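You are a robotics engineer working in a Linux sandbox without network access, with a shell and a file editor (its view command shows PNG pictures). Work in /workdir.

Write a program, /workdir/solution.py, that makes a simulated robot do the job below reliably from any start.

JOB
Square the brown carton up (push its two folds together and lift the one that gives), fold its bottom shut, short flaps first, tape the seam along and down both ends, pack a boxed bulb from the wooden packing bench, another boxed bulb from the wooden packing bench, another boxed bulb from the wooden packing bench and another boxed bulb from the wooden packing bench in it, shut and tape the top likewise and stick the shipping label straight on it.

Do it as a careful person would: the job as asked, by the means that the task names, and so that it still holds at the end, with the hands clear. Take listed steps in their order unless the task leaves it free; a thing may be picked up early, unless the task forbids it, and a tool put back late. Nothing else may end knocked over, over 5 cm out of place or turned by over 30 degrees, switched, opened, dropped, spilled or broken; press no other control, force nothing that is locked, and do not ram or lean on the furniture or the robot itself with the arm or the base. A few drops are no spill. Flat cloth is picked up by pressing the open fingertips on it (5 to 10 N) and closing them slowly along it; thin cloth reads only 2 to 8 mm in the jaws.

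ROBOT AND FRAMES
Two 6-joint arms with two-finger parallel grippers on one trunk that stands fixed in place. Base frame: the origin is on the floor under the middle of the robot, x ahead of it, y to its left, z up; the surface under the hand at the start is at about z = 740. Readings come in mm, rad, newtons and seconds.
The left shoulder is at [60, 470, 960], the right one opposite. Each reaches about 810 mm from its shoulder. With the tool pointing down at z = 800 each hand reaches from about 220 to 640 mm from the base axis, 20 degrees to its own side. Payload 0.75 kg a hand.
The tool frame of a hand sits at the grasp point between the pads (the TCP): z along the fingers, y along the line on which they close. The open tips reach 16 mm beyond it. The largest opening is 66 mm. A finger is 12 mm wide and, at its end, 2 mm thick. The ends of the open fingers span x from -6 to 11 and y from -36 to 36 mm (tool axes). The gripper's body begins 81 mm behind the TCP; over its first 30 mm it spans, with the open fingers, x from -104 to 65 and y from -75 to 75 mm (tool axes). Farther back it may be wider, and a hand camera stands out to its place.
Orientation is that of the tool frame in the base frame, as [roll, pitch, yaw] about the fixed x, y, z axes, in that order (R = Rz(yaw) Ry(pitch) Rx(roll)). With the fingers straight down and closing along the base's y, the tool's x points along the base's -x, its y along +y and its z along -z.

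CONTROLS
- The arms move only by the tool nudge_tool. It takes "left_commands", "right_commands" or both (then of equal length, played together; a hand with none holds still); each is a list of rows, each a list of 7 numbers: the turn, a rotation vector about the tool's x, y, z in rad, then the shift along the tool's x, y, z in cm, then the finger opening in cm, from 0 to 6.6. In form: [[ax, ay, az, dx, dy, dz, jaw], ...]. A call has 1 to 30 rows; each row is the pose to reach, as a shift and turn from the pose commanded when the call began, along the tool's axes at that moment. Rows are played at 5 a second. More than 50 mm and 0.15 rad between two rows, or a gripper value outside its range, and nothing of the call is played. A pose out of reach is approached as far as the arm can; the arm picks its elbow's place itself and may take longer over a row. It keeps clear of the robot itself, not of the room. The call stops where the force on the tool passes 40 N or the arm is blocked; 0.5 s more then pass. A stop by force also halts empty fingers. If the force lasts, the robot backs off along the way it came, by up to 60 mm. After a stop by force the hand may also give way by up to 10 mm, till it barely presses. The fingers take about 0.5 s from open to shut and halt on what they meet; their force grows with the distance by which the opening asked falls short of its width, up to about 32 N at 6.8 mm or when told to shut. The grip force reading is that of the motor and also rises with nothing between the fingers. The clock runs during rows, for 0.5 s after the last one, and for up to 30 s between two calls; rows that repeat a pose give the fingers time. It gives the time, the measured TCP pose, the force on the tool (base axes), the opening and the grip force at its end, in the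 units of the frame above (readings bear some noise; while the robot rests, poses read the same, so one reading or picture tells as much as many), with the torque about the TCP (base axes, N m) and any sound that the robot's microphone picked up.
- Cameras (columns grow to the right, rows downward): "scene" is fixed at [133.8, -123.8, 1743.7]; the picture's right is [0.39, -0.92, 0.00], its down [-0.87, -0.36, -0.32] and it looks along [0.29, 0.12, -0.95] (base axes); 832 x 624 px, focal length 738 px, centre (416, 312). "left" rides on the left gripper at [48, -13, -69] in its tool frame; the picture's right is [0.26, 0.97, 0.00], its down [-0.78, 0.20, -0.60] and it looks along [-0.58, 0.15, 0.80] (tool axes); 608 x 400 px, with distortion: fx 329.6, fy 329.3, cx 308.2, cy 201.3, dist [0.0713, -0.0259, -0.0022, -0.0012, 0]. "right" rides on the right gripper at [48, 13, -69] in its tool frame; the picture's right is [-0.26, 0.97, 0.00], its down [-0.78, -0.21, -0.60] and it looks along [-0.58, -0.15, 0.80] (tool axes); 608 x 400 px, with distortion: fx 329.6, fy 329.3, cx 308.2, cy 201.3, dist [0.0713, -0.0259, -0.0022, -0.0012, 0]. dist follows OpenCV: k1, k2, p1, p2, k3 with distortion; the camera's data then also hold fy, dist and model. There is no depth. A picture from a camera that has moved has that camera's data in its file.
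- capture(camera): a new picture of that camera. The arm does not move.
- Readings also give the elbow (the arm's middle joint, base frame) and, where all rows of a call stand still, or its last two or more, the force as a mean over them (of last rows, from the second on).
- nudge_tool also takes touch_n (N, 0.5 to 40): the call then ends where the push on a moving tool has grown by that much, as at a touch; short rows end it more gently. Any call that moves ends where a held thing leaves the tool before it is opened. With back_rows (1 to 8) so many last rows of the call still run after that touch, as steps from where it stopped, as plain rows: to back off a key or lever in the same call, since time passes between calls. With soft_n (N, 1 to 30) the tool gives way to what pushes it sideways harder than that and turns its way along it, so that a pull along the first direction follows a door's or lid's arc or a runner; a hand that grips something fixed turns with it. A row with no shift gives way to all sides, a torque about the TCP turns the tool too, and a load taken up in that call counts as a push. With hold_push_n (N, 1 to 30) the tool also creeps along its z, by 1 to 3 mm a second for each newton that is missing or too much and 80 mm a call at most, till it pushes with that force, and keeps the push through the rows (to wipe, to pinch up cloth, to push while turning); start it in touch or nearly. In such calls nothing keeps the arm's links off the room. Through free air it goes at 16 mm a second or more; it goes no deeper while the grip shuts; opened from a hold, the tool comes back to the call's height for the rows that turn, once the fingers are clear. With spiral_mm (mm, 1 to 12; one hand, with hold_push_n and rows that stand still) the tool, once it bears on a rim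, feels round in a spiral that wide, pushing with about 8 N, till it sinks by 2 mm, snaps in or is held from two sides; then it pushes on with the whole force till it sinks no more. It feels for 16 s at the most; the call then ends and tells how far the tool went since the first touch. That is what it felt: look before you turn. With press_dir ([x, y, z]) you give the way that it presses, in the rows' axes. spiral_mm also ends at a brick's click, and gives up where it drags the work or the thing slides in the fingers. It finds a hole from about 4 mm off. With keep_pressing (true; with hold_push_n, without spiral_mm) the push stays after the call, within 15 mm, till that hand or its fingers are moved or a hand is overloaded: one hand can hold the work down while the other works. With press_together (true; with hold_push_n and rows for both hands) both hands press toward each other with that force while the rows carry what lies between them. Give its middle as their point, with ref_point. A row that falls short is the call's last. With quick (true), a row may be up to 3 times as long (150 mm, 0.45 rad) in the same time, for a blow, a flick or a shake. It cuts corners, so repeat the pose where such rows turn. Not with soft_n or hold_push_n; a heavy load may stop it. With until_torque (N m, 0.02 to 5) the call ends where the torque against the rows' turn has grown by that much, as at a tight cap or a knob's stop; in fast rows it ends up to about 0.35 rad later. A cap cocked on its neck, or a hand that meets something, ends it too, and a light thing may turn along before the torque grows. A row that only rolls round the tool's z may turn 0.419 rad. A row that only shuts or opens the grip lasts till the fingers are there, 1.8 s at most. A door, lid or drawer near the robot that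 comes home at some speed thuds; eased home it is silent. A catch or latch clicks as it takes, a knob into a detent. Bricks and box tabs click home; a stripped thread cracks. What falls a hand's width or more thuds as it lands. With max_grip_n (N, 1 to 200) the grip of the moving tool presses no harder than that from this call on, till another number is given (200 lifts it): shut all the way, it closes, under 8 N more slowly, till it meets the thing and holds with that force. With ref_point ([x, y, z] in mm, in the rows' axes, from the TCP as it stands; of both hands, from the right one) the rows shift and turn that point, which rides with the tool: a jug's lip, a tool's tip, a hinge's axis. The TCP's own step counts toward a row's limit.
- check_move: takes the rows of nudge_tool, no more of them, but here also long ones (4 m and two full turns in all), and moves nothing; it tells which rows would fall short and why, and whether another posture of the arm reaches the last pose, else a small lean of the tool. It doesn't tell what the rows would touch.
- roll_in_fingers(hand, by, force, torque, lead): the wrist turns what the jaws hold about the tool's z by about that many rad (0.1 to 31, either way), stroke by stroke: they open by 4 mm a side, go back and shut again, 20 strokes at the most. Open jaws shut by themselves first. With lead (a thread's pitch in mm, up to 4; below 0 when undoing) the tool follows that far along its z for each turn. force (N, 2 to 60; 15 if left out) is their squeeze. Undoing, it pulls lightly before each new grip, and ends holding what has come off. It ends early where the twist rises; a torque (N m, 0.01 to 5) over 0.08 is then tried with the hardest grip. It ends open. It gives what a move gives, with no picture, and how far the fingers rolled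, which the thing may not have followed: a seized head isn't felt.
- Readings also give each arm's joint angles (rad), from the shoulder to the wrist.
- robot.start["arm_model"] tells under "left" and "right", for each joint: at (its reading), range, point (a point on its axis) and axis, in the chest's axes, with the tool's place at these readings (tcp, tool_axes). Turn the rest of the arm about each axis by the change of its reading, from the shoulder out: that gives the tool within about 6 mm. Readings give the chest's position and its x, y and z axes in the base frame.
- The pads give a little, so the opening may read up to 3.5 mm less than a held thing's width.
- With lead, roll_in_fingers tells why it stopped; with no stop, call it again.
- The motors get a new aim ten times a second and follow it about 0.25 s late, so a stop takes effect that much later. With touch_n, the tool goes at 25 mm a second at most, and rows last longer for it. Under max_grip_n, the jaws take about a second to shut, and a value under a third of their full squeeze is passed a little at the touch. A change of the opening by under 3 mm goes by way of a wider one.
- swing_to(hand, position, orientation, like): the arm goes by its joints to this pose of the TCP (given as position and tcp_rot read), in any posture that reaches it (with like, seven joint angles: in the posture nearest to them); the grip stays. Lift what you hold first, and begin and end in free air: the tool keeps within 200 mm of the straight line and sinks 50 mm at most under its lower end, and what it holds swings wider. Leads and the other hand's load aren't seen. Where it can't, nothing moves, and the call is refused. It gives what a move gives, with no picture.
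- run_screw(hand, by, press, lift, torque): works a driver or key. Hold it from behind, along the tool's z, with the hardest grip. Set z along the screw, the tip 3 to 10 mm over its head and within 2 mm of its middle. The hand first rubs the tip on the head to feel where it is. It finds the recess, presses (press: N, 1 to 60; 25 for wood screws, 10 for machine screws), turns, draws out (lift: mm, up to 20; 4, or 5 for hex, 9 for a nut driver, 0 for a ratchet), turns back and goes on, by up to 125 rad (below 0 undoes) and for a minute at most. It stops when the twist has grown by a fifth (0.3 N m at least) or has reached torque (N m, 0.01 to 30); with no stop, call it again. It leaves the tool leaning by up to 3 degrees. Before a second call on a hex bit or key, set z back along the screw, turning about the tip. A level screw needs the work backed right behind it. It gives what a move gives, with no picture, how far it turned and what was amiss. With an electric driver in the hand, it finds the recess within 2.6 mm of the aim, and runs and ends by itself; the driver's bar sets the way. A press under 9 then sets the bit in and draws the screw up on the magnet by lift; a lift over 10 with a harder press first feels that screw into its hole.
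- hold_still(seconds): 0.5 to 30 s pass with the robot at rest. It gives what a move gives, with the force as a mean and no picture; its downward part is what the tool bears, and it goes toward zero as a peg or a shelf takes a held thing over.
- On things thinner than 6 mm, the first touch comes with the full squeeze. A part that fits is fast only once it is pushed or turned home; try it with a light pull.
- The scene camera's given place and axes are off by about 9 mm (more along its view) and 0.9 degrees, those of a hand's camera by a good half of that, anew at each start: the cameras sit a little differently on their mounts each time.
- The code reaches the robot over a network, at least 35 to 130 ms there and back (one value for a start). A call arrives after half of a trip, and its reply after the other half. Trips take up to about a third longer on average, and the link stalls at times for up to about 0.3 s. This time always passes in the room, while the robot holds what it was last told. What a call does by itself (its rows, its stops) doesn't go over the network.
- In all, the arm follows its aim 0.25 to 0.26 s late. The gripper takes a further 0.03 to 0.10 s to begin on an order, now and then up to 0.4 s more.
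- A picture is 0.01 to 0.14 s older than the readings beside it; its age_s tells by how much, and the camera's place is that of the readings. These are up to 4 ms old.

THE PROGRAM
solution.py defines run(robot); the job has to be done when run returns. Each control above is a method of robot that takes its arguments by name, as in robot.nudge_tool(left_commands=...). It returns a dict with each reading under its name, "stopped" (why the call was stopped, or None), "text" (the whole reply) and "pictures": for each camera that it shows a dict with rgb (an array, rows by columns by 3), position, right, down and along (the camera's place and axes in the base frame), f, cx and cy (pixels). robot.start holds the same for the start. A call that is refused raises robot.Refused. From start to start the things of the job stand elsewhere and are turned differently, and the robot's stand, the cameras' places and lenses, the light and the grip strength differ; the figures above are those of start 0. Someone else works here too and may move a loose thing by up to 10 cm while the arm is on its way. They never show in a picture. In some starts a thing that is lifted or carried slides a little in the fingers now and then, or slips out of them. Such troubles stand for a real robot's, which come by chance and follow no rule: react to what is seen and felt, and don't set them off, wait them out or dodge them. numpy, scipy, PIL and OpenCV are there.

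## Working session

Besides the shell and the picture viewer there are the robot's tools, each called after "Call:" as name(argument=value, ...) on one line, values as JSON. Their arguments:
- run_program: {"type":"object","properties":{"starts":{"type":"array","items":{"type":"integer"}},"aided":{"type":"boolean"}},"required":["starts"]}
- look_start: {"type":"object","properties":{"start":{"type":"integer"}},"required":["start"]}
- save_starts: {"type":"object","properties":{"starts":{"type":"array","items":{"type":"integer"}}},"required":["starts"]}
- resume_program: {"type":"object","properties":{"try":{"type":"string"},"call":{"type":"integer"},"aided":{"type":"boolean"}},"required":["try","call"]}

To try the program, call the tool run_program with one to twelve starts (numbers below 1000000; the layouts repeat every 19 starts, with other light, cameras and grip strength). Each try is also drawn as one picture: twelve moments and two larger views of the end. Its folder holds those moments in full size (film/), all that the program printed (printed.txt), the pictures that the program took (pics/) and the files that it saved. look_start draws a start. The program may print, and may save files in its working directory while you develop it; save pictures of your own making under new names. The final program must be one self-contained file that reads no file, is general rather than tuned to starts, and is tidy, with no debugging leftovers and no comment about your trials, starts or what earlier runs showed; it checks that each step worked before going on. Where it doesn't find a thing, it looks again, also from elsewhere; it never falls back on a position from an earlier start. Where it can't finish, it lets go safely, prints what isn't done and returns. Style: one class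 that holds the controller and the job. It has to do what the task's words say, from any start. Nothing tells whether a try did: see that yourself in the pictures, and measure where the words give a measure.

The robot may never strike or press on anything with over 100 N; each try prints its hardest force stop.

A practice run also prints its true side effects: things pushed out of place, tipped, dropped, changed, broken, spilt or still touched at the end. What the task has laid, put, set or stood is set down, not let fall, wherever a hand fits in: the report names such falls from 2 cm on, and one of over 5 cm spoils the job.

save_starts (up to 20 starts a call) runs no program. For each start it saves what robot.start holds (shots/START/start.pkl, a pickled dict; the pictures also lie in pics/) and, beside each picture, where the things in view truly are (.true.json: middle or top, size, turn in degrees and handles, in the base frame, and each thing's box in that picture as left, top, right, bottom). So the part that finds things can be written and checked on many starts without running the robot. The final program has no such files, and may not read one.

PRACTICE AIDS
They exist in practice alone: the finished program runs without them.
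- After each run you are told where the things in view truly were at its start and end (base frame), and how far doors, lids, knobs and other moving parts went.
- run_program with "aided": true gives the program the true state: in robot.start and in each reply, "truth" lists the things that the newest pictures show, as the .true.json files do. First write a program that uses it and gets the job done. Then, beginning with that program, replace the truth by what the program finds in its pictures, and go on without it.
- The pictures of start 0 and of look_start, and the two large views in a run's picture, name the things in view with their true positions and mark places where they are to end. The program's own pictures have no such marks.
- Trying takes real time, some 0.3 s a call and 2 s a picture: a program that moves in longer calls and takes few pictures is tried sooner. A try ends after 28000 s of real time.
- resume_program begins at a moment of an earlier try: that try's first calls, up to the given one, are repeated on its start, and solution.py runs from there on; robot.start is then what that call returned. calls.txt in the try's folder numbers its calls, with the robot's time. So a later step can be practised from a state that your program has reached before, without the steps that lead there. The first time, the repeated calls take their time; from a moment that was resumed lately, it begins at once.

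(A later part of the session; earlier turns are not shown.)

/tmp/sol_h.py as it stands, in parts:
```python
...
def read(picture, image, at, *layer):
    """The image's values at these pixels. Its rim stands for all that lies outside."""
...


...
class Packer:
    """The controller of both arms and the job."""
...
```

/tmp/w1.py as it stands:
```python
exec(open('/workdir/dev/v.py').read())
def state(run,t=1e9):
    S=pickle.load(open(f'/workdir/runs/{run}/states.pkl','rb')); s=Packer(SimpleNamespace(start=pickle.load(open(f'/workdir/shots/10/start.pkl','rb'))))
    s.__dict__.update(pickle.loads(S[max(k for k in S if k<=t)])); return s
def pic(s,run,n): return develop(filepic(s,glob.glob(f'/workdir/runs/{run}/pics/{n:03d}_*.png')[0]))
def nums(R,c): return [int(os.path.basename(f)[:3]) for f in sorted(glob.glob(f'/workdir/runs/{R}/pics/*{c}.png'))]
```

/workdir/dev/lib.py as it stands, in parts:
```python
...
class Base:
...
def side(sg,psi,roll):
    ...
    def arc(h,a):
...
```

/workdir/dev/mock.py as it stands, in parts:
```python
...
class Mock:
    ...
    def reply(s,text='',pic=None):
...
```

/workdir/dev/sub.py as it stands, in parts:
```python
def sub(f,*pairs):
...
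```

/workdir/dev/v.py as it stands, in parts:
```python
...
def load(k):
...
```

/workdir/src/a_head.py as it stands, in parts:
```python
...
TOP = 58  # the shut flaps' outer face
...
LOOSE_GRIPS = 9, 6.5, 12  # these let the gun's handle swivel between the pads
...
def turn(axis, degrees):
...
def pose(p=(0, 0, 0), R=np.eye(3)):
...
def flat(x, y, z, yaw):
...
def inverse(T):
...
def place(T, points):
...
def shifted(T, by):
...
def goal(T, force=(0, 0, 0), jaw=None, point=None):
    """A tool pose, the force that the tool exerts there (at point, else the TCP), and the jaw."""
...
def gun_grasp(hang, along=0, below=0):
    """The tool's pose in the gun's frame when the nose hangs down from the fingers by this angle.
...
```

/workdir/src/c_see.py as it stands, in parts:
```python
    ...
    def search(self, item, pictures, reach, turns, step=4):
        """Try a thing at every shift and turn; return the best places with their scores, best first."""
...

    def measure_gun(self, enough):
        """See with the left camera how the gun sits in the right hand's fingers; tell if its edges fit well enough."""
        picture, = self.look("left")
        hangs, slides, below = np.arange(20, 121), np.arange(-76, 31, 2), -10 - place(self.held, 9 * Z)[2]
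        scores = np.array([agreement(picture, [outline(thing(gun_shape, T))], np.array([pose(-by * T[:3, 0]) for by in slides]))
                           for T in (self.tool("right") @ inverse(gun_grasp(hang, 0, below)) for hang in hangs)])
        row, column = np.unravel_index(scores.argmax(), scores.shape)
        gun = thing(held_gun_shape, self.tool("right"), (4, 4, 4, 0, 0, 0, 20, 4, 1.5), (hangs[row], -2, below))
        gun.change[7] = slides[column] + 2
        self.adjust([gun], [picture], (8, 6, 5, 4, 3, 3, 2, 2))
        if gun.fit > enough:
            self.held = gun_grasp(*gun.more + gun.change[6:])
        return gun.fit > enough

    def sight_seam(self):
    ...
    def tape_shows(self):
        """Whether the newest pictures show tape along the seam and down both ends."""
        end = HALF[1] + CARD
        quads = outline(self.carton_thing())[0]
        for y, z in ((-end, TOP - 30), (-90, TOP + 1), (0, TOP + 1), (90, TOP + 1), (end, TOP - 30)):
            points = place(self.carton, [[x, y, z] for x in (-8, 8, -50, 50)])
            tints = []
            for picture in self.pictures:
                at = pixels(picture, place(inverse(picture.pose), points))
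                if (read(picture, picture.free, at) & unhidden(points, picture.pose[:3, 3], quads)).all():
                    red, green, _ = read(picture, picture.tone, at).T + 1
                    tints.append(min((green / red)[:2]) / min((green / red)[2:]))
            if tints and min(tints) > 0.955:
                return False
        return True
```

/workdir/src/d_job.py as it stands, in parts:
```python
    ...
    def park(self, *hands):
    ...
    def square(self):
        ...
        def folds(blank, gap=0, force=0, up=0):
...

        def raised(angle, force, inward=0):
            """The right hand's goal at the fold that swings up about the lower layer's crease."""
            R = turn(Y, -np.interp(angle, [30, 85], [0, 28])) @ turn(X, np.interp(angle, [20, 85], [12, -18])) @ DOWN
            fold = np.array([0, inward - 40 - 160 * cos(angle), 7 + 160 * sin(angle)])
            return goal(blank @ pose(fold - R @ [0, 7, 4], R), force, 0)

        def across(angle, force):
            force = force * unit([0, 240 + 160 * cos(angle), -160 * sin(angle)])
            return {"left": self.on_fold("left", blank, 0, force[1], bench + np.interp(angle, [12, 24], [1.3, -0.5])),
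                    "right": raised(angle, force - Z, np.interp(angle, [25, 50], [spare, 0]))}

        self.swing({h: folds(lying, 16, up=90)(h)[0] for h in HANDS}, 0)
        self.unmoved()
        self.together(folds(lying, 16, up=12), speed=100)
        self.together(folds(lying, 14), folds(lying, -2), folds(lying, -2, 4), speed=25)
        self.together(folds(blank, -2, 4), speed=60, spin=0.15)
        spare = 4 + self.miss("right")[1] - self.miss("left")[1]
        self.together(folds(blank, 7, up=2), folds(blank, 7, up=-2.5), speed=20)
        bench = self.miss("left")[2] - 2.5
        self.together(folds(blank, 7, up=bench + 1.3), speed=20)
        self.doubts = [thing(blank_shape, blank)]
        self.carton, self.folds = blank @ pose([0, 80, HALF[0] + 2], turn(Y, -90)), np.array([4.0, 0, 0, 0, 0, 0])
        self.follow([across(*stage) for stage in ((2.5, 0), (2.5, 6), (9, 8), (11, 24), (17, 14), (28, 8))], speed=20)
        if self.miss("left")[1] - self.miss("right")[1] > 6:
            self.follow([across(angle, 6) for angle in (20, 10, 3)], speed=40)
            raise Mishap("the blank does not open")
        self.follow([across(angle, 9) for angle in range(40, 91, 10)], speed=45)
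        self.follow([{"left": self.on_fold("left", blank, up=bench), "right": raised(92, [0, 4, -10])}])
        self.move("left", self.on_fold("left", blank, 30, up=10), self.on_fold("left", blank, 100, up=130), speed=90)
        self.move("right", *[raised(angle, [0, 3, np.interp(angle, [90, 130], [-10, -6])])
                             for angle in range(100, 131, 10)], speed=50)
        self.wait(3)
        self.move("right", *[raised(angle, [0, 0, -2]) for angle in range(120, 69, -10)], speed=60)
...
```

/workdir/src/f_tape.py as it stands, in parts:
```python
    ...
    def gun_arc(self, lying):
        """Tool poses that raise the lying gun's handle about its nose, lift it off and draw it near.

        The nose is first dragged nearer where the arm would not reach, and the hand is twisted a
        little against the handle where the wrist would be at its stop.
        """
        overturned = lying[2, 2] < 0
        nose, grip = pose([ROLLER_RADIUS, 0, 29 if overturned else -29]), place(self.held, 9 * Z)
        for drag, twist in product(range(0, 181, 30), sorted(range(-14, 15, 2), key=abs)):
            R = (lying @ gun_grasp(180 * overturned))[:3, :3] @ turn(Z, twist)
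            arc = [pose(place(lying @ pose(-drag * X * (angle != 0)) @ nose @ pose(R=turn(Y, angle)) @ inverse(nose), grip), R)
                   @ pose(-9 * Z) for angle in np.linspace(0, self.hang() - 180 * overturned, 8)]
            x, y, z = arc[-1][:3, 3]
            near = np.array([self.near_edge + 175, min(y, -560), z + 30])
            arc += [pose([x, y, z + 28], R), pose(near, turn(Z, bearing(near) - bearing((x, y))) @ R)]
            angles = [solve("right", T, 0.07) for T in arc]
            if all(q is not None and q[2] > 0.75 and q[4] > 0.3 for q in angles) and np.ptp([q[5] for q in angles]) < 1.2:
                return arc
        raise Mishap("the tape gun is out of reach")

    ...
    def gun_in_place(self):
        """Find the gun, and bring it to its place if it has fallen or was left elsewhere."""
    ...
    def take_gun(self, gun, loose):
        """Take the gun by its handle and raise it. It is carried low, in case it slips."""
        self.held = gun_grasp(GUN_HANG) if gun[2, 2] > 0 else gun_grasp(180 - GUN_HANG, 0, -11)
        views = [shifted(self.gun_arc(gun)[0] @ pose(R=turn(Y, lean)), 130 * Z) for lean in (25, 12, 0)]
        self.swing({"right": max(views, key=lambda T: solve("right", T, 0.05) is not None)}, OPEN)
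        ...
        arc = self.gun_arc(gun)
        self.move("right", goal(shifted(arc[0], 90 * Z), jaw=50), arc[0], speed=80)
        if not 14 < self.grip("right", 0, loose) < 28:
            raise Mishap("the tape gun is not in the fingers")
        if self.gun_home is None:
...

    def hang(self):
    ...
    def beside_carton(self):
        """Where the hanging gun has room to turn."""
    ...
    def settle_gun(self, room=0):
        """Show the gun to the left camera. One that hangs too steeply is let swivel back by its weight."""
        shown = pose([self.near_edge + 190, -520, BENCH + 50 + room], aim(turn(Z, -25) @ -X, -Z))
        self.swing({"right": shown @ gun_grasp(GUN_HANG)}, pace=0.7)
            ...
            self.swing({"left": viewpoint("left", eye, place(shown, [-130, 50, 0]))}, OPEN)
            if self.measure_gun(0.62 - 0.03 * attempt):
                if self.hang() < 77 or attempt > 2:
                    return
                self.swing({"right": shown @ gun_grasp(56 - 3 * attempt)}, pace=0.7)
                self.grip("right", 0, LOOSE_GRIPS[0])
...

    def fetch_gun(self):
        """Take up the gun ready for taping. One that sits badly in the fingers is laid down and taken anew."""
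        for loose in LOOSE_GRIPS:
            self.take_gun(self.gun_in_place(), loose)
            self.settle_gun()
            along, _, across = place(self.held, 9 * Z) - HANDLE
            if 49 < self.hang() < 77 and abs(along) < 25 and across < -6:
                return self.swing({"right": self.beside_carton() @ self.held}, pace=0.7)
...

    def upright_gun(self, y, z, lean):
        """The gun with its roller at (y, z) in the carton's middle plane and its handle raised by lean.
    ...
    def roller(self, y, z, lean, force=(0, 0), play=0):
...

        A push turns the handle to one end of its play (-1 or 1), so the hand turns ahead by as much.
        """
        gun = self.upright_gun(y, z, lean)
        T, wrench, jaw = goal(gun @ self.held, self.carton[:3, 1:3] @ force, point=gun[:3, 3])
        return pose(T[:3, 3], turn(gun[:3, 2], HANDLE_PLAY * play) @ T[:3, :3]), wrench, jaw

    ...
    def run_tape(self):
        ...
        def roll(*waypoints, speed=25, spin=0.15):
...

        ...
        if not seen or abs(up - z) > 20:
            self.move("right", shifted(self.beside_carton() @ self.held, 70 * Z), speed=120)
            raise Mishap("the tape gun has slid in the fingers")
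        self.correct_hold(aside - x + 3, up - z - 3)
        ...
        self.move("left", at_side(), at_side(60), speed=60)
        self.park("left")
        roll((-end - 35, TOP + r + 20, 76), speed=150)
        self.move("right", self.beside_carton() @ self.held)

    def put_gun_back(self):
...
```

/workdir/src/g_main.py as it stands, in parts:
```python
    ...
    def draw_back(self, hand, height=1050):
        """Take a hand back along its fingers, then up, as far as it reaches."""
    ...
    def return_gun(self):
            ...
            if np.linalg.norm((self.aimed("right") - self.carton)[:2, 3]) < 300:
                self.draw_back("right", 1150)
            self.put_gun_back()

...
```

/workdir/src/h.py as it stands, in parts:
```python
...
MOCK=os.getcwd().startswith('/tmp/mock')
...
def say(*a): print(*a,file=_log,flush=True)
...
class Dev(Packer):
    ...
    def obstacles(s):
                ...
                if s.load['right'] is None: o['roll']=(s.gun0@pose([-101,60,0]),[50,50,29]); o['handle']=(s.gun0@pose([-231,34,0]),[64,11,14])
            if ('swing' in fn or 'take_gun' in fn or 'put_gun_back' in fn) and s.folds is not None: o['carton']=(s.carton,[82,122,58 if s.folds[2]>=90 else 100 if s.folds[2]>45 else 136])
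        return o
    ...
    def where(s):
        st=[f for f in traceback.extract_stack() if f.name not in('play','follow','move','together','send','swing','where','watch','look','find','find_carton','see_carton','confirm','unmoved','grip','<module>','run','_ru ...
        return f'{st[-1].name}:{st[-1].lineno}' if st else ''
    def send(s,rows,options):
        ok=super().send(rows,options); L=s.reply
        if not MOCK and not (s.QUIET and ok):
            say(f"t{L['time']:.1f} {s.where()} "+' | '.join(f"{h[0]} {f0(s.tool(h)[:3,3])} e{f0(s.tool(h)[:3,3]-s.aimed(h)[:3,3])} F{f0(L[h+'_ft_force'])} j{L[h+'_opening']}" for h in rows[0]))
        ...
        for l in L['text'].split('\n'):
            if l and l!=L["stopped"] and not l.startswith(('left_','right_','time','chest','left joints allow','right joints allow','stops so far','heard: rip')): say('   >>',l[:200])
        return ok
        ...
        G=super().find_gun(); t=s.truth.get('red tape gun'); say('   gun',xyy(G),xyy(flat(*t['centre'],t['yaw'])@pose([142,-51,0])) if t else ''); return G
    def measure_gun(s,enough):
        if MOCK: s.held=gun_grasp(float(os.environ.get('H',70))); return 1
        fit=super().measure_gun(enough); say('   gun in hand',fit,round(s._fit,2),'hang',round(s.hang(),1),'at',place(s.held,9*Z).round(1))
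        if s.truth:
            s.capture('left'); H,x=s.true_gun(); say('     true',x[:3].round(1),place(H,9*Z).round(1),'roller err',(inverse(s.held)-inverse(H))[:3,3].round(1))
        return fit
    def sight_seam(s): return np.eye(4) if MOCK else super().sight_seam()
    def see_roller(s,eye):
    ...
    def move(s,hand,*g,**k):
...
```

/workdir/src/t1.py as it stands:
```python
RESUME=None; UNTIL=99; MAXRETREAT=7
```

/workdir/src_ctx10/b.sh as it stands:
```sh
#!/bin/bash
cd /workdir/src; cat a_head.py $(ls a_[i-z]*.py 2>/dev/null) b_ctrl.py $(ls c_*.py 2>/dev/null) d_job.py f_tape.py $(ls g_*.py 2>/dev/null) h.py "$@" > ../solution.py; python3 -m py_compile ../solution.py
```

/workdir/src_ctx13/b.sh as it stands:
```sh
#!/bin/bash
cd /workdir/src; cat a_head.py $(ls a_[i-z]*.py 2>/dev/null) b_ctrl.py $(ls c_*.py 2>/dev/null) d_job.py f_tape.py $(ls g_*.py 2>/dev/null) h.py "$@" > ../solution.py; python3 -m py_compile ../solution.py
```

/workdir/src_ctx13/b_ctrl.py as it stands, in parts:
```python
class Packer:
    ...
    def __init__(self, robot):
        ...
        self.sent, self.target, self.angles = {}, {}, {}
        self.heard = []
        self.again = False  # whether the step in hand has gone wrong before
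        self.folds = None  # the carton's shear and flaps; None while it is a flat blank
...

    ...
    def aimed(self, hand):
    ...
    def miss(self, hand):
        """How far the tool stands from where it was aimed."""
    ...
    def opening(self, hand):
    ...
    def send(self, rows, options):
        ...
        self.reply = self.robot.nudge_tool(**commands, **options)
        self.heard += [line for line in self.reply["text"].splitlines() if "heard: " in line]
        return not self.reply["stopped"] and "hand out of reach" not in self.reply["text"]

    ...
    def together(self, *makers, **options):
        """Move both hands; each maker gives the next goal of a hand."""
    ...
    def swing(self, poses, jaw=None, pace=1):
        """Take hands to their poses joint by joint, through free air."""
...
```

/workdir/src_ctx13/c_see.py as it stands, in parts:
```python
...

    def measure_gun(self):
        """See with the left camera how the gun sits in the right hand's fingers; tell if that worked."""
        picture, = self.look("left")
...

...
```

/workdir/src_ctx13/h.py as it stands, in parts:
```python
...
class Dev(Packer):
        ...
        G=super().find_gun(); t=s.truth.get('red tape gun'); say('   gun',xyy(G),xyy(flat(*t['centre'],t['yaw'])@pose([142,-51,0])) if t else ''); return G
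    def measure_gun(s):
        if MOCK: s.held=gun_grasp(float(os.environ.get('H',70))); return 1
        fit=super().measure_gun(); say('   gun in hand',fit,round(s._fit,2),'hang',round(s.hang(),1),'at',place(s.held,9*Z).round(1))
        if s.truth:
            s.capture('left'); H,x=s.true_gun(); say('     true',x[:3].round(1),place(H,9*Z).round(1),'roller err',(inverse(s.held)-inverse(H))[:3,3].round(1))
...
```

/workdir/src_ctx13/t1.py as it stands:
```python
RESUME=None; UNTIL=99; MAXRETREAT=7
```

```bash
cd /workdir/src; cat > /tmp/e.py <<'EOF'
exec(open('/workdir/dev/sub.py').read())
sub('f_tape.py',
('''        """Show the gun to the left camera. One that hangs too steeply is let swivel back by its weight."""
''','''        """Show the gun to the left camera and tell how well it fits. One that hangs too steeply is let swivel back."""
'''),
('''            if self.measure_gun(0.62 - 0.03 * attempt):
                if self.hang() < 77 or attempt > 2:
                    return
''','''            held, fit = self.measure_gun()
            if fit > 0.62 - 0.03 * attempt:
                self.held = held
                if self.hang() < 77 or attempt > 2:
                    return fit
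'''),
('''        for loose in LOOSE_GRIPS:
            self.take_gun(self.gun_in_place(), loose)
            self.settle_gun()
''','''        for loose, enough in zip(LOOSE_GRIPS, (0.8, 0.75, 0.68)):
            self.take_gun(self.gun_in_place(), loose)
            fit = self.settle_gun()
'''),
('if 49 < self.hang() < 77 and','if fit > enough and 61 < self.hang() < 78 and'),
('''so the hand turns ahead by as much.
        """
        gun = self.upright_gun(y, z, lean)
''','''so the hand turns ahead by as much.
        A gun that hangs more steeply than the wrist can follow is tilted a little.
        """
        gun = self.upright_gun(y, z, lean) @ pose(R=turn(Y, max(self.hang() - 74, 0)))
'''),
('''            self.move("right", shifted(self.beside_carton() @ self.held, 70 * Z), speed=120)
''',''),
('''        roll((-end - 35, TOP + r + 20, 76), speed=150)
        self.move("right", self.beside_carton() @ self.held)
''','''        self.withdraw_gun()

    def withdraw_gun(self):
        """Lift the gun over flaps that may have sprung up, and take it to the carton's side."""
        _, now, _ = place(inverse(self.carton) @ self.aimed("right") @ inverse(self.held), 0 * X)
        over = [self.upright_gun(y, TOP + 72, 72) @ gun_grasp(60) for y in (np.clip(1.15 * now, -165, 155), -165)]
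        self.move("right", *over, shifted(self.beside_carton() @ self.held, 70 * Z), speed=150)
'''),
('''        views = [shifted(''','''        views = [shifted('''),
('''        self.move("right", goal(shifted(arc[0], 90 * Z), jaw=50), arc[0], speed=80)
''','''        self.swing({"right": shifted(arc[0], 110 * Z)}, 50)
        self.move("right", arc[0], speed=80)
'''),
)
sub('c_see.py',
('''    def measure_gun(self, enough):
        """See with the left camera how the gun sits in the right hand's fingers; tell if its edges fit well enough."""''',
'''    def measure_gun(self):
        """How the left camera sees the gun sit in the right hand's fingers, and how well that fits."""'''),
('''        if gun.fit > enough:
            self.held = gun_grasp(*gun.more + gun.change[6:])
        return gun.fit > enough
''','''        return gun_grasp(*gun.more + gun.change[6:]), gun.fit
'''),
('''        """Whether the newest pictures show tape along the seam and down both ends."""''',
'''        """Whether the newest pictures show tape, redder than card or gleaming, along the seam and down both ends."""'''),
('''            tints = []
''','''            taped = []
'''),
('''                    tints.append(min((green / red)[:2]) / min((green / red)[2:]))
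            if tints and min(tints) > 0.955:
''','''                    taped.append(min((green / red)[:2]) < 0.955 * min((green / red)[2:]) or max(red[:2]) > 1.09 * max(red[2:]))
            if taped and not any(taped):
'''))
sub('g_main.py',('''                self.draw_back("right", 1150)
''','''                self.park("left")
                self.withdraw_gun()
'''))
sub('b_ctrl.py',('''        self.heard = []
''',''),('''        self.heard += [line for line in self.reply["text"].splitlines() if "heard: " in line]
''',''))
sub('d_job.py',('''        self.together(folds(lying, 14), folds(lying, -2), folds(lying, -2, 4), speed=25)
        self.together(folds(blank, -2, 4), speed=60, spin=0.15)
        spare = 4 + self.miss("right")[1] - self.miss("left")[1]
        self.together(folds(blank, 7, up=2), folds(blank, 7, up=-2.5), speed=20)
        bench = self.miss("left")[2] - 2.5
        self.together(folds(blank, 7, up=bench + 1.3), speed=20)
''','''        self.together(folds(lying, 14), speed=25)
        for gap in range(8, -3, -2):
            self.together(folds(lying, gap), speed=25)
            if balked() > 5:
                break
        self.together(folds(lying, gap, 4), folds(blank, gap, 4), speed=60, spin=0.15)
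        spare = -2 * gap - balked()
        self.together(folds(blank, gap + 9, up=2), folds(blank, gap + 9, up=-2.5), speed=20)
        bench = self.miss("left")[2] - 2.5
        self.together(folds(blank, gap + 9, up=bench + 1.3), speed=20)
'''),
('''        if self.miss("left")[1] - self.miss("right")[1] > 6:
''','''        if balked() > 6:
'''),
('''        def raised(angle, force, inward=0):''','''        def balked():
            """How much farther apart the hands stand than they were aimed."""
            return self.miss("left")[1] - self.miss("right")[1]

        def raised(angle, force, inward=0):'''))
sub('h.py',('''    def measure_gun(s,enough):
        if MOCK: s.held=gun_grasp(float(os.environ.get('H',70))); return 1
        fit=super().measure_gun(enough); say('   gun in hand',fit,round(s._fit,2),'hang',round(s.hang(),1),'at',place(s.held,9*Z).round(1))
''','''    def measure_gun(s):
        if MOCK: return gun_grasp(float(os.environ.get('H',70))),1
        old=s.held; s.held,fit=super().measure_gun(); say('   gun in hand',fit>.6,round(fit,2),'hang',round(s.hang(),1),'at',place(s.held,9*Z).round(1),'jaw',s.opening('right'))
'''),
('''        return fit
    def sight''','''        new,s.held=s.held,old
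        return new,fit
    def sight'''),
("say('   >>',l[:200])","say('   >>',l[:200],s.where() if 'snap' in l else '')"),
("and not (s.QUIET and ok):","and not (s.QUIET and ok and not s.where().startswith('square')):"),
("'confirm','unmoved','grip',","'confirm','unmoved','grip','roll','feel','steer',"),
("'swing' in fn or 'take_gun' in fn or","'swing' in fn or 'withdraw_gun' in fn or 'take_gun' in fn or"),
)
EOF
python3 /tmp/e.py; ./b.sh t1.py; for K in 10 1; do for H in 62 77; do echo K $K H $H; K=$K H=$H python3 ../dev/mock.py 10 2>&1 | grep -v "^==\|take_label\|press\|gun low 1\|tape shows" | sort | uniq -c | tail -8; done; done
```

```text
K 10 H 62
      1   ! carry:1212 left plat 7
      1   ! carry:1213 left plat 3
      1   ! put_gun_back:1558 right joints [-0.23 -0.01  1.49  0.    1.28  2.98] [0.03 0.28 1.88 0.   1.37 3.  ]
      1   ! put_gun_back:1558 right joints [-0.23 -0.01  1.49 -0.    1.27  2.98] [ 0.03  0.29  1.88 -0.    1.37  3.  ]
      1   ! run_tape:1524 left plat 7
      1   ! spread_flaps:1313 hands 29
      1 mock done 423 calls 1132 s
K 10 H 77
      1   ! carry:1212 left plat 7
      1   ! carry:1213 left plat 3
      1   ! put_gun_back:1558 right joints [-0.23 -0.02  1.14 -0.    1.34  2.98] [ 0.03  0.47  1.82 -0.    1.53  3.01]
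      1   ! put_gun_back:1558 right joints [-0.23 -0.02  1.15 -0.    1.33  2.98] [0.03 0.47 1.83 0.   1.53 3.01]
      1   ! run_tape:1524 left plat 7
      1   ! spread_flaps:1313 hands 29
      1 mock done 453 calls 1166 s
K 1 H 62
      1   ! spread_flaps:1313 hands 29
      1   ! square:1175 left bulb1 5; left bulb2 5
      1 mock done 432 calls 1151 s
K 1 H 77
      1   ! spread_flaps:1313 hands 29
      1   ! square:1175 left bulb1 5; left bulb2 5
      1 mock done 462 calls 1189 s
```

```bash
cd /workdir; cat > /tmp/q3.py <<'EOF'
exec(open('/tmp/w1.py').read())
import re
for d in sorted(glob.glob('/workdir/runs/095_start*')+glob.glob('/workdir/runs/091_start*')+glob.glob('/workdir/runs/088_start*')):
    log=open(d+'/log.txt').read(); m=re.search(r'confirm gun_s \((\S+) (\S+) (\S+)\)',log); b=re.search(r'bench (\d+)',log)
    if not m: continue
    s=Packer(SimpleNamespace(start=pickle.load(open('/workdir/shots/10/start.pkl','rb')))); s.near_edge=float(b[1]); G=flat(float(m[1]),float(m[2]),769,float(m[3])); o=[]
    for h in (54,68,76,80,86,95):
        s.held=gun_grasp(h)
        try: arc=s.gun_arc(G); o.append(f'{h}:ok')
        except Mishap: o.append(f'{h}:NO')
    if 'NO' in ''.join(o): print(d[14:],m.groups(),b[1],*o)
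EOF
python3 /tmp/q3.py
```

```text
088_start25 ('722', '-586', '21') 250 54:ok 68:ok 76:ok 80:ok 86:ok 95:NO
088_start9 ('745', '-596', '8') 257 54:ok 68:ok 76:ok 80:ok 86:NO 95:NO
091_start20 ('728', '-604', '30') 250 54:ok 68:ok 76:ok 80:ok 86:NO 95:NO
095_start36 ('717', '-557', '22') 258 54:ok 68:ok 76:ok 80:ok 86:ok 95:NO
095_start39 ('728', '-604', '30') 250 54:ok 68:ok 76:ok 80:ok 86:NO 95:NO
095_start44 ('722', '-584', '21') 250 54:ok 68:ok 76:ok 80:ok 86:ok 95:NO
```

```bash
cd /workdir/src; cat > /tmp/e.py <<'EOF'
exec(open('/workdir/dev/sub.py').read())
sub('f_tape.py',
('np.linspace(0, self.hang() - 180 * overturned, 8)]','np.linspace(0, self.hang() - 180 if overturned else min(self.hang(), 80), 8)]'))
EOF
python3 /tmp/e.py; ./b.sh t1.py; python3 ../dev/mock.py 10 2>&1 | tail -1; cp -r /workdir/src /workdir/src_096
```

```text
mock done 423 calls 1131 s
```

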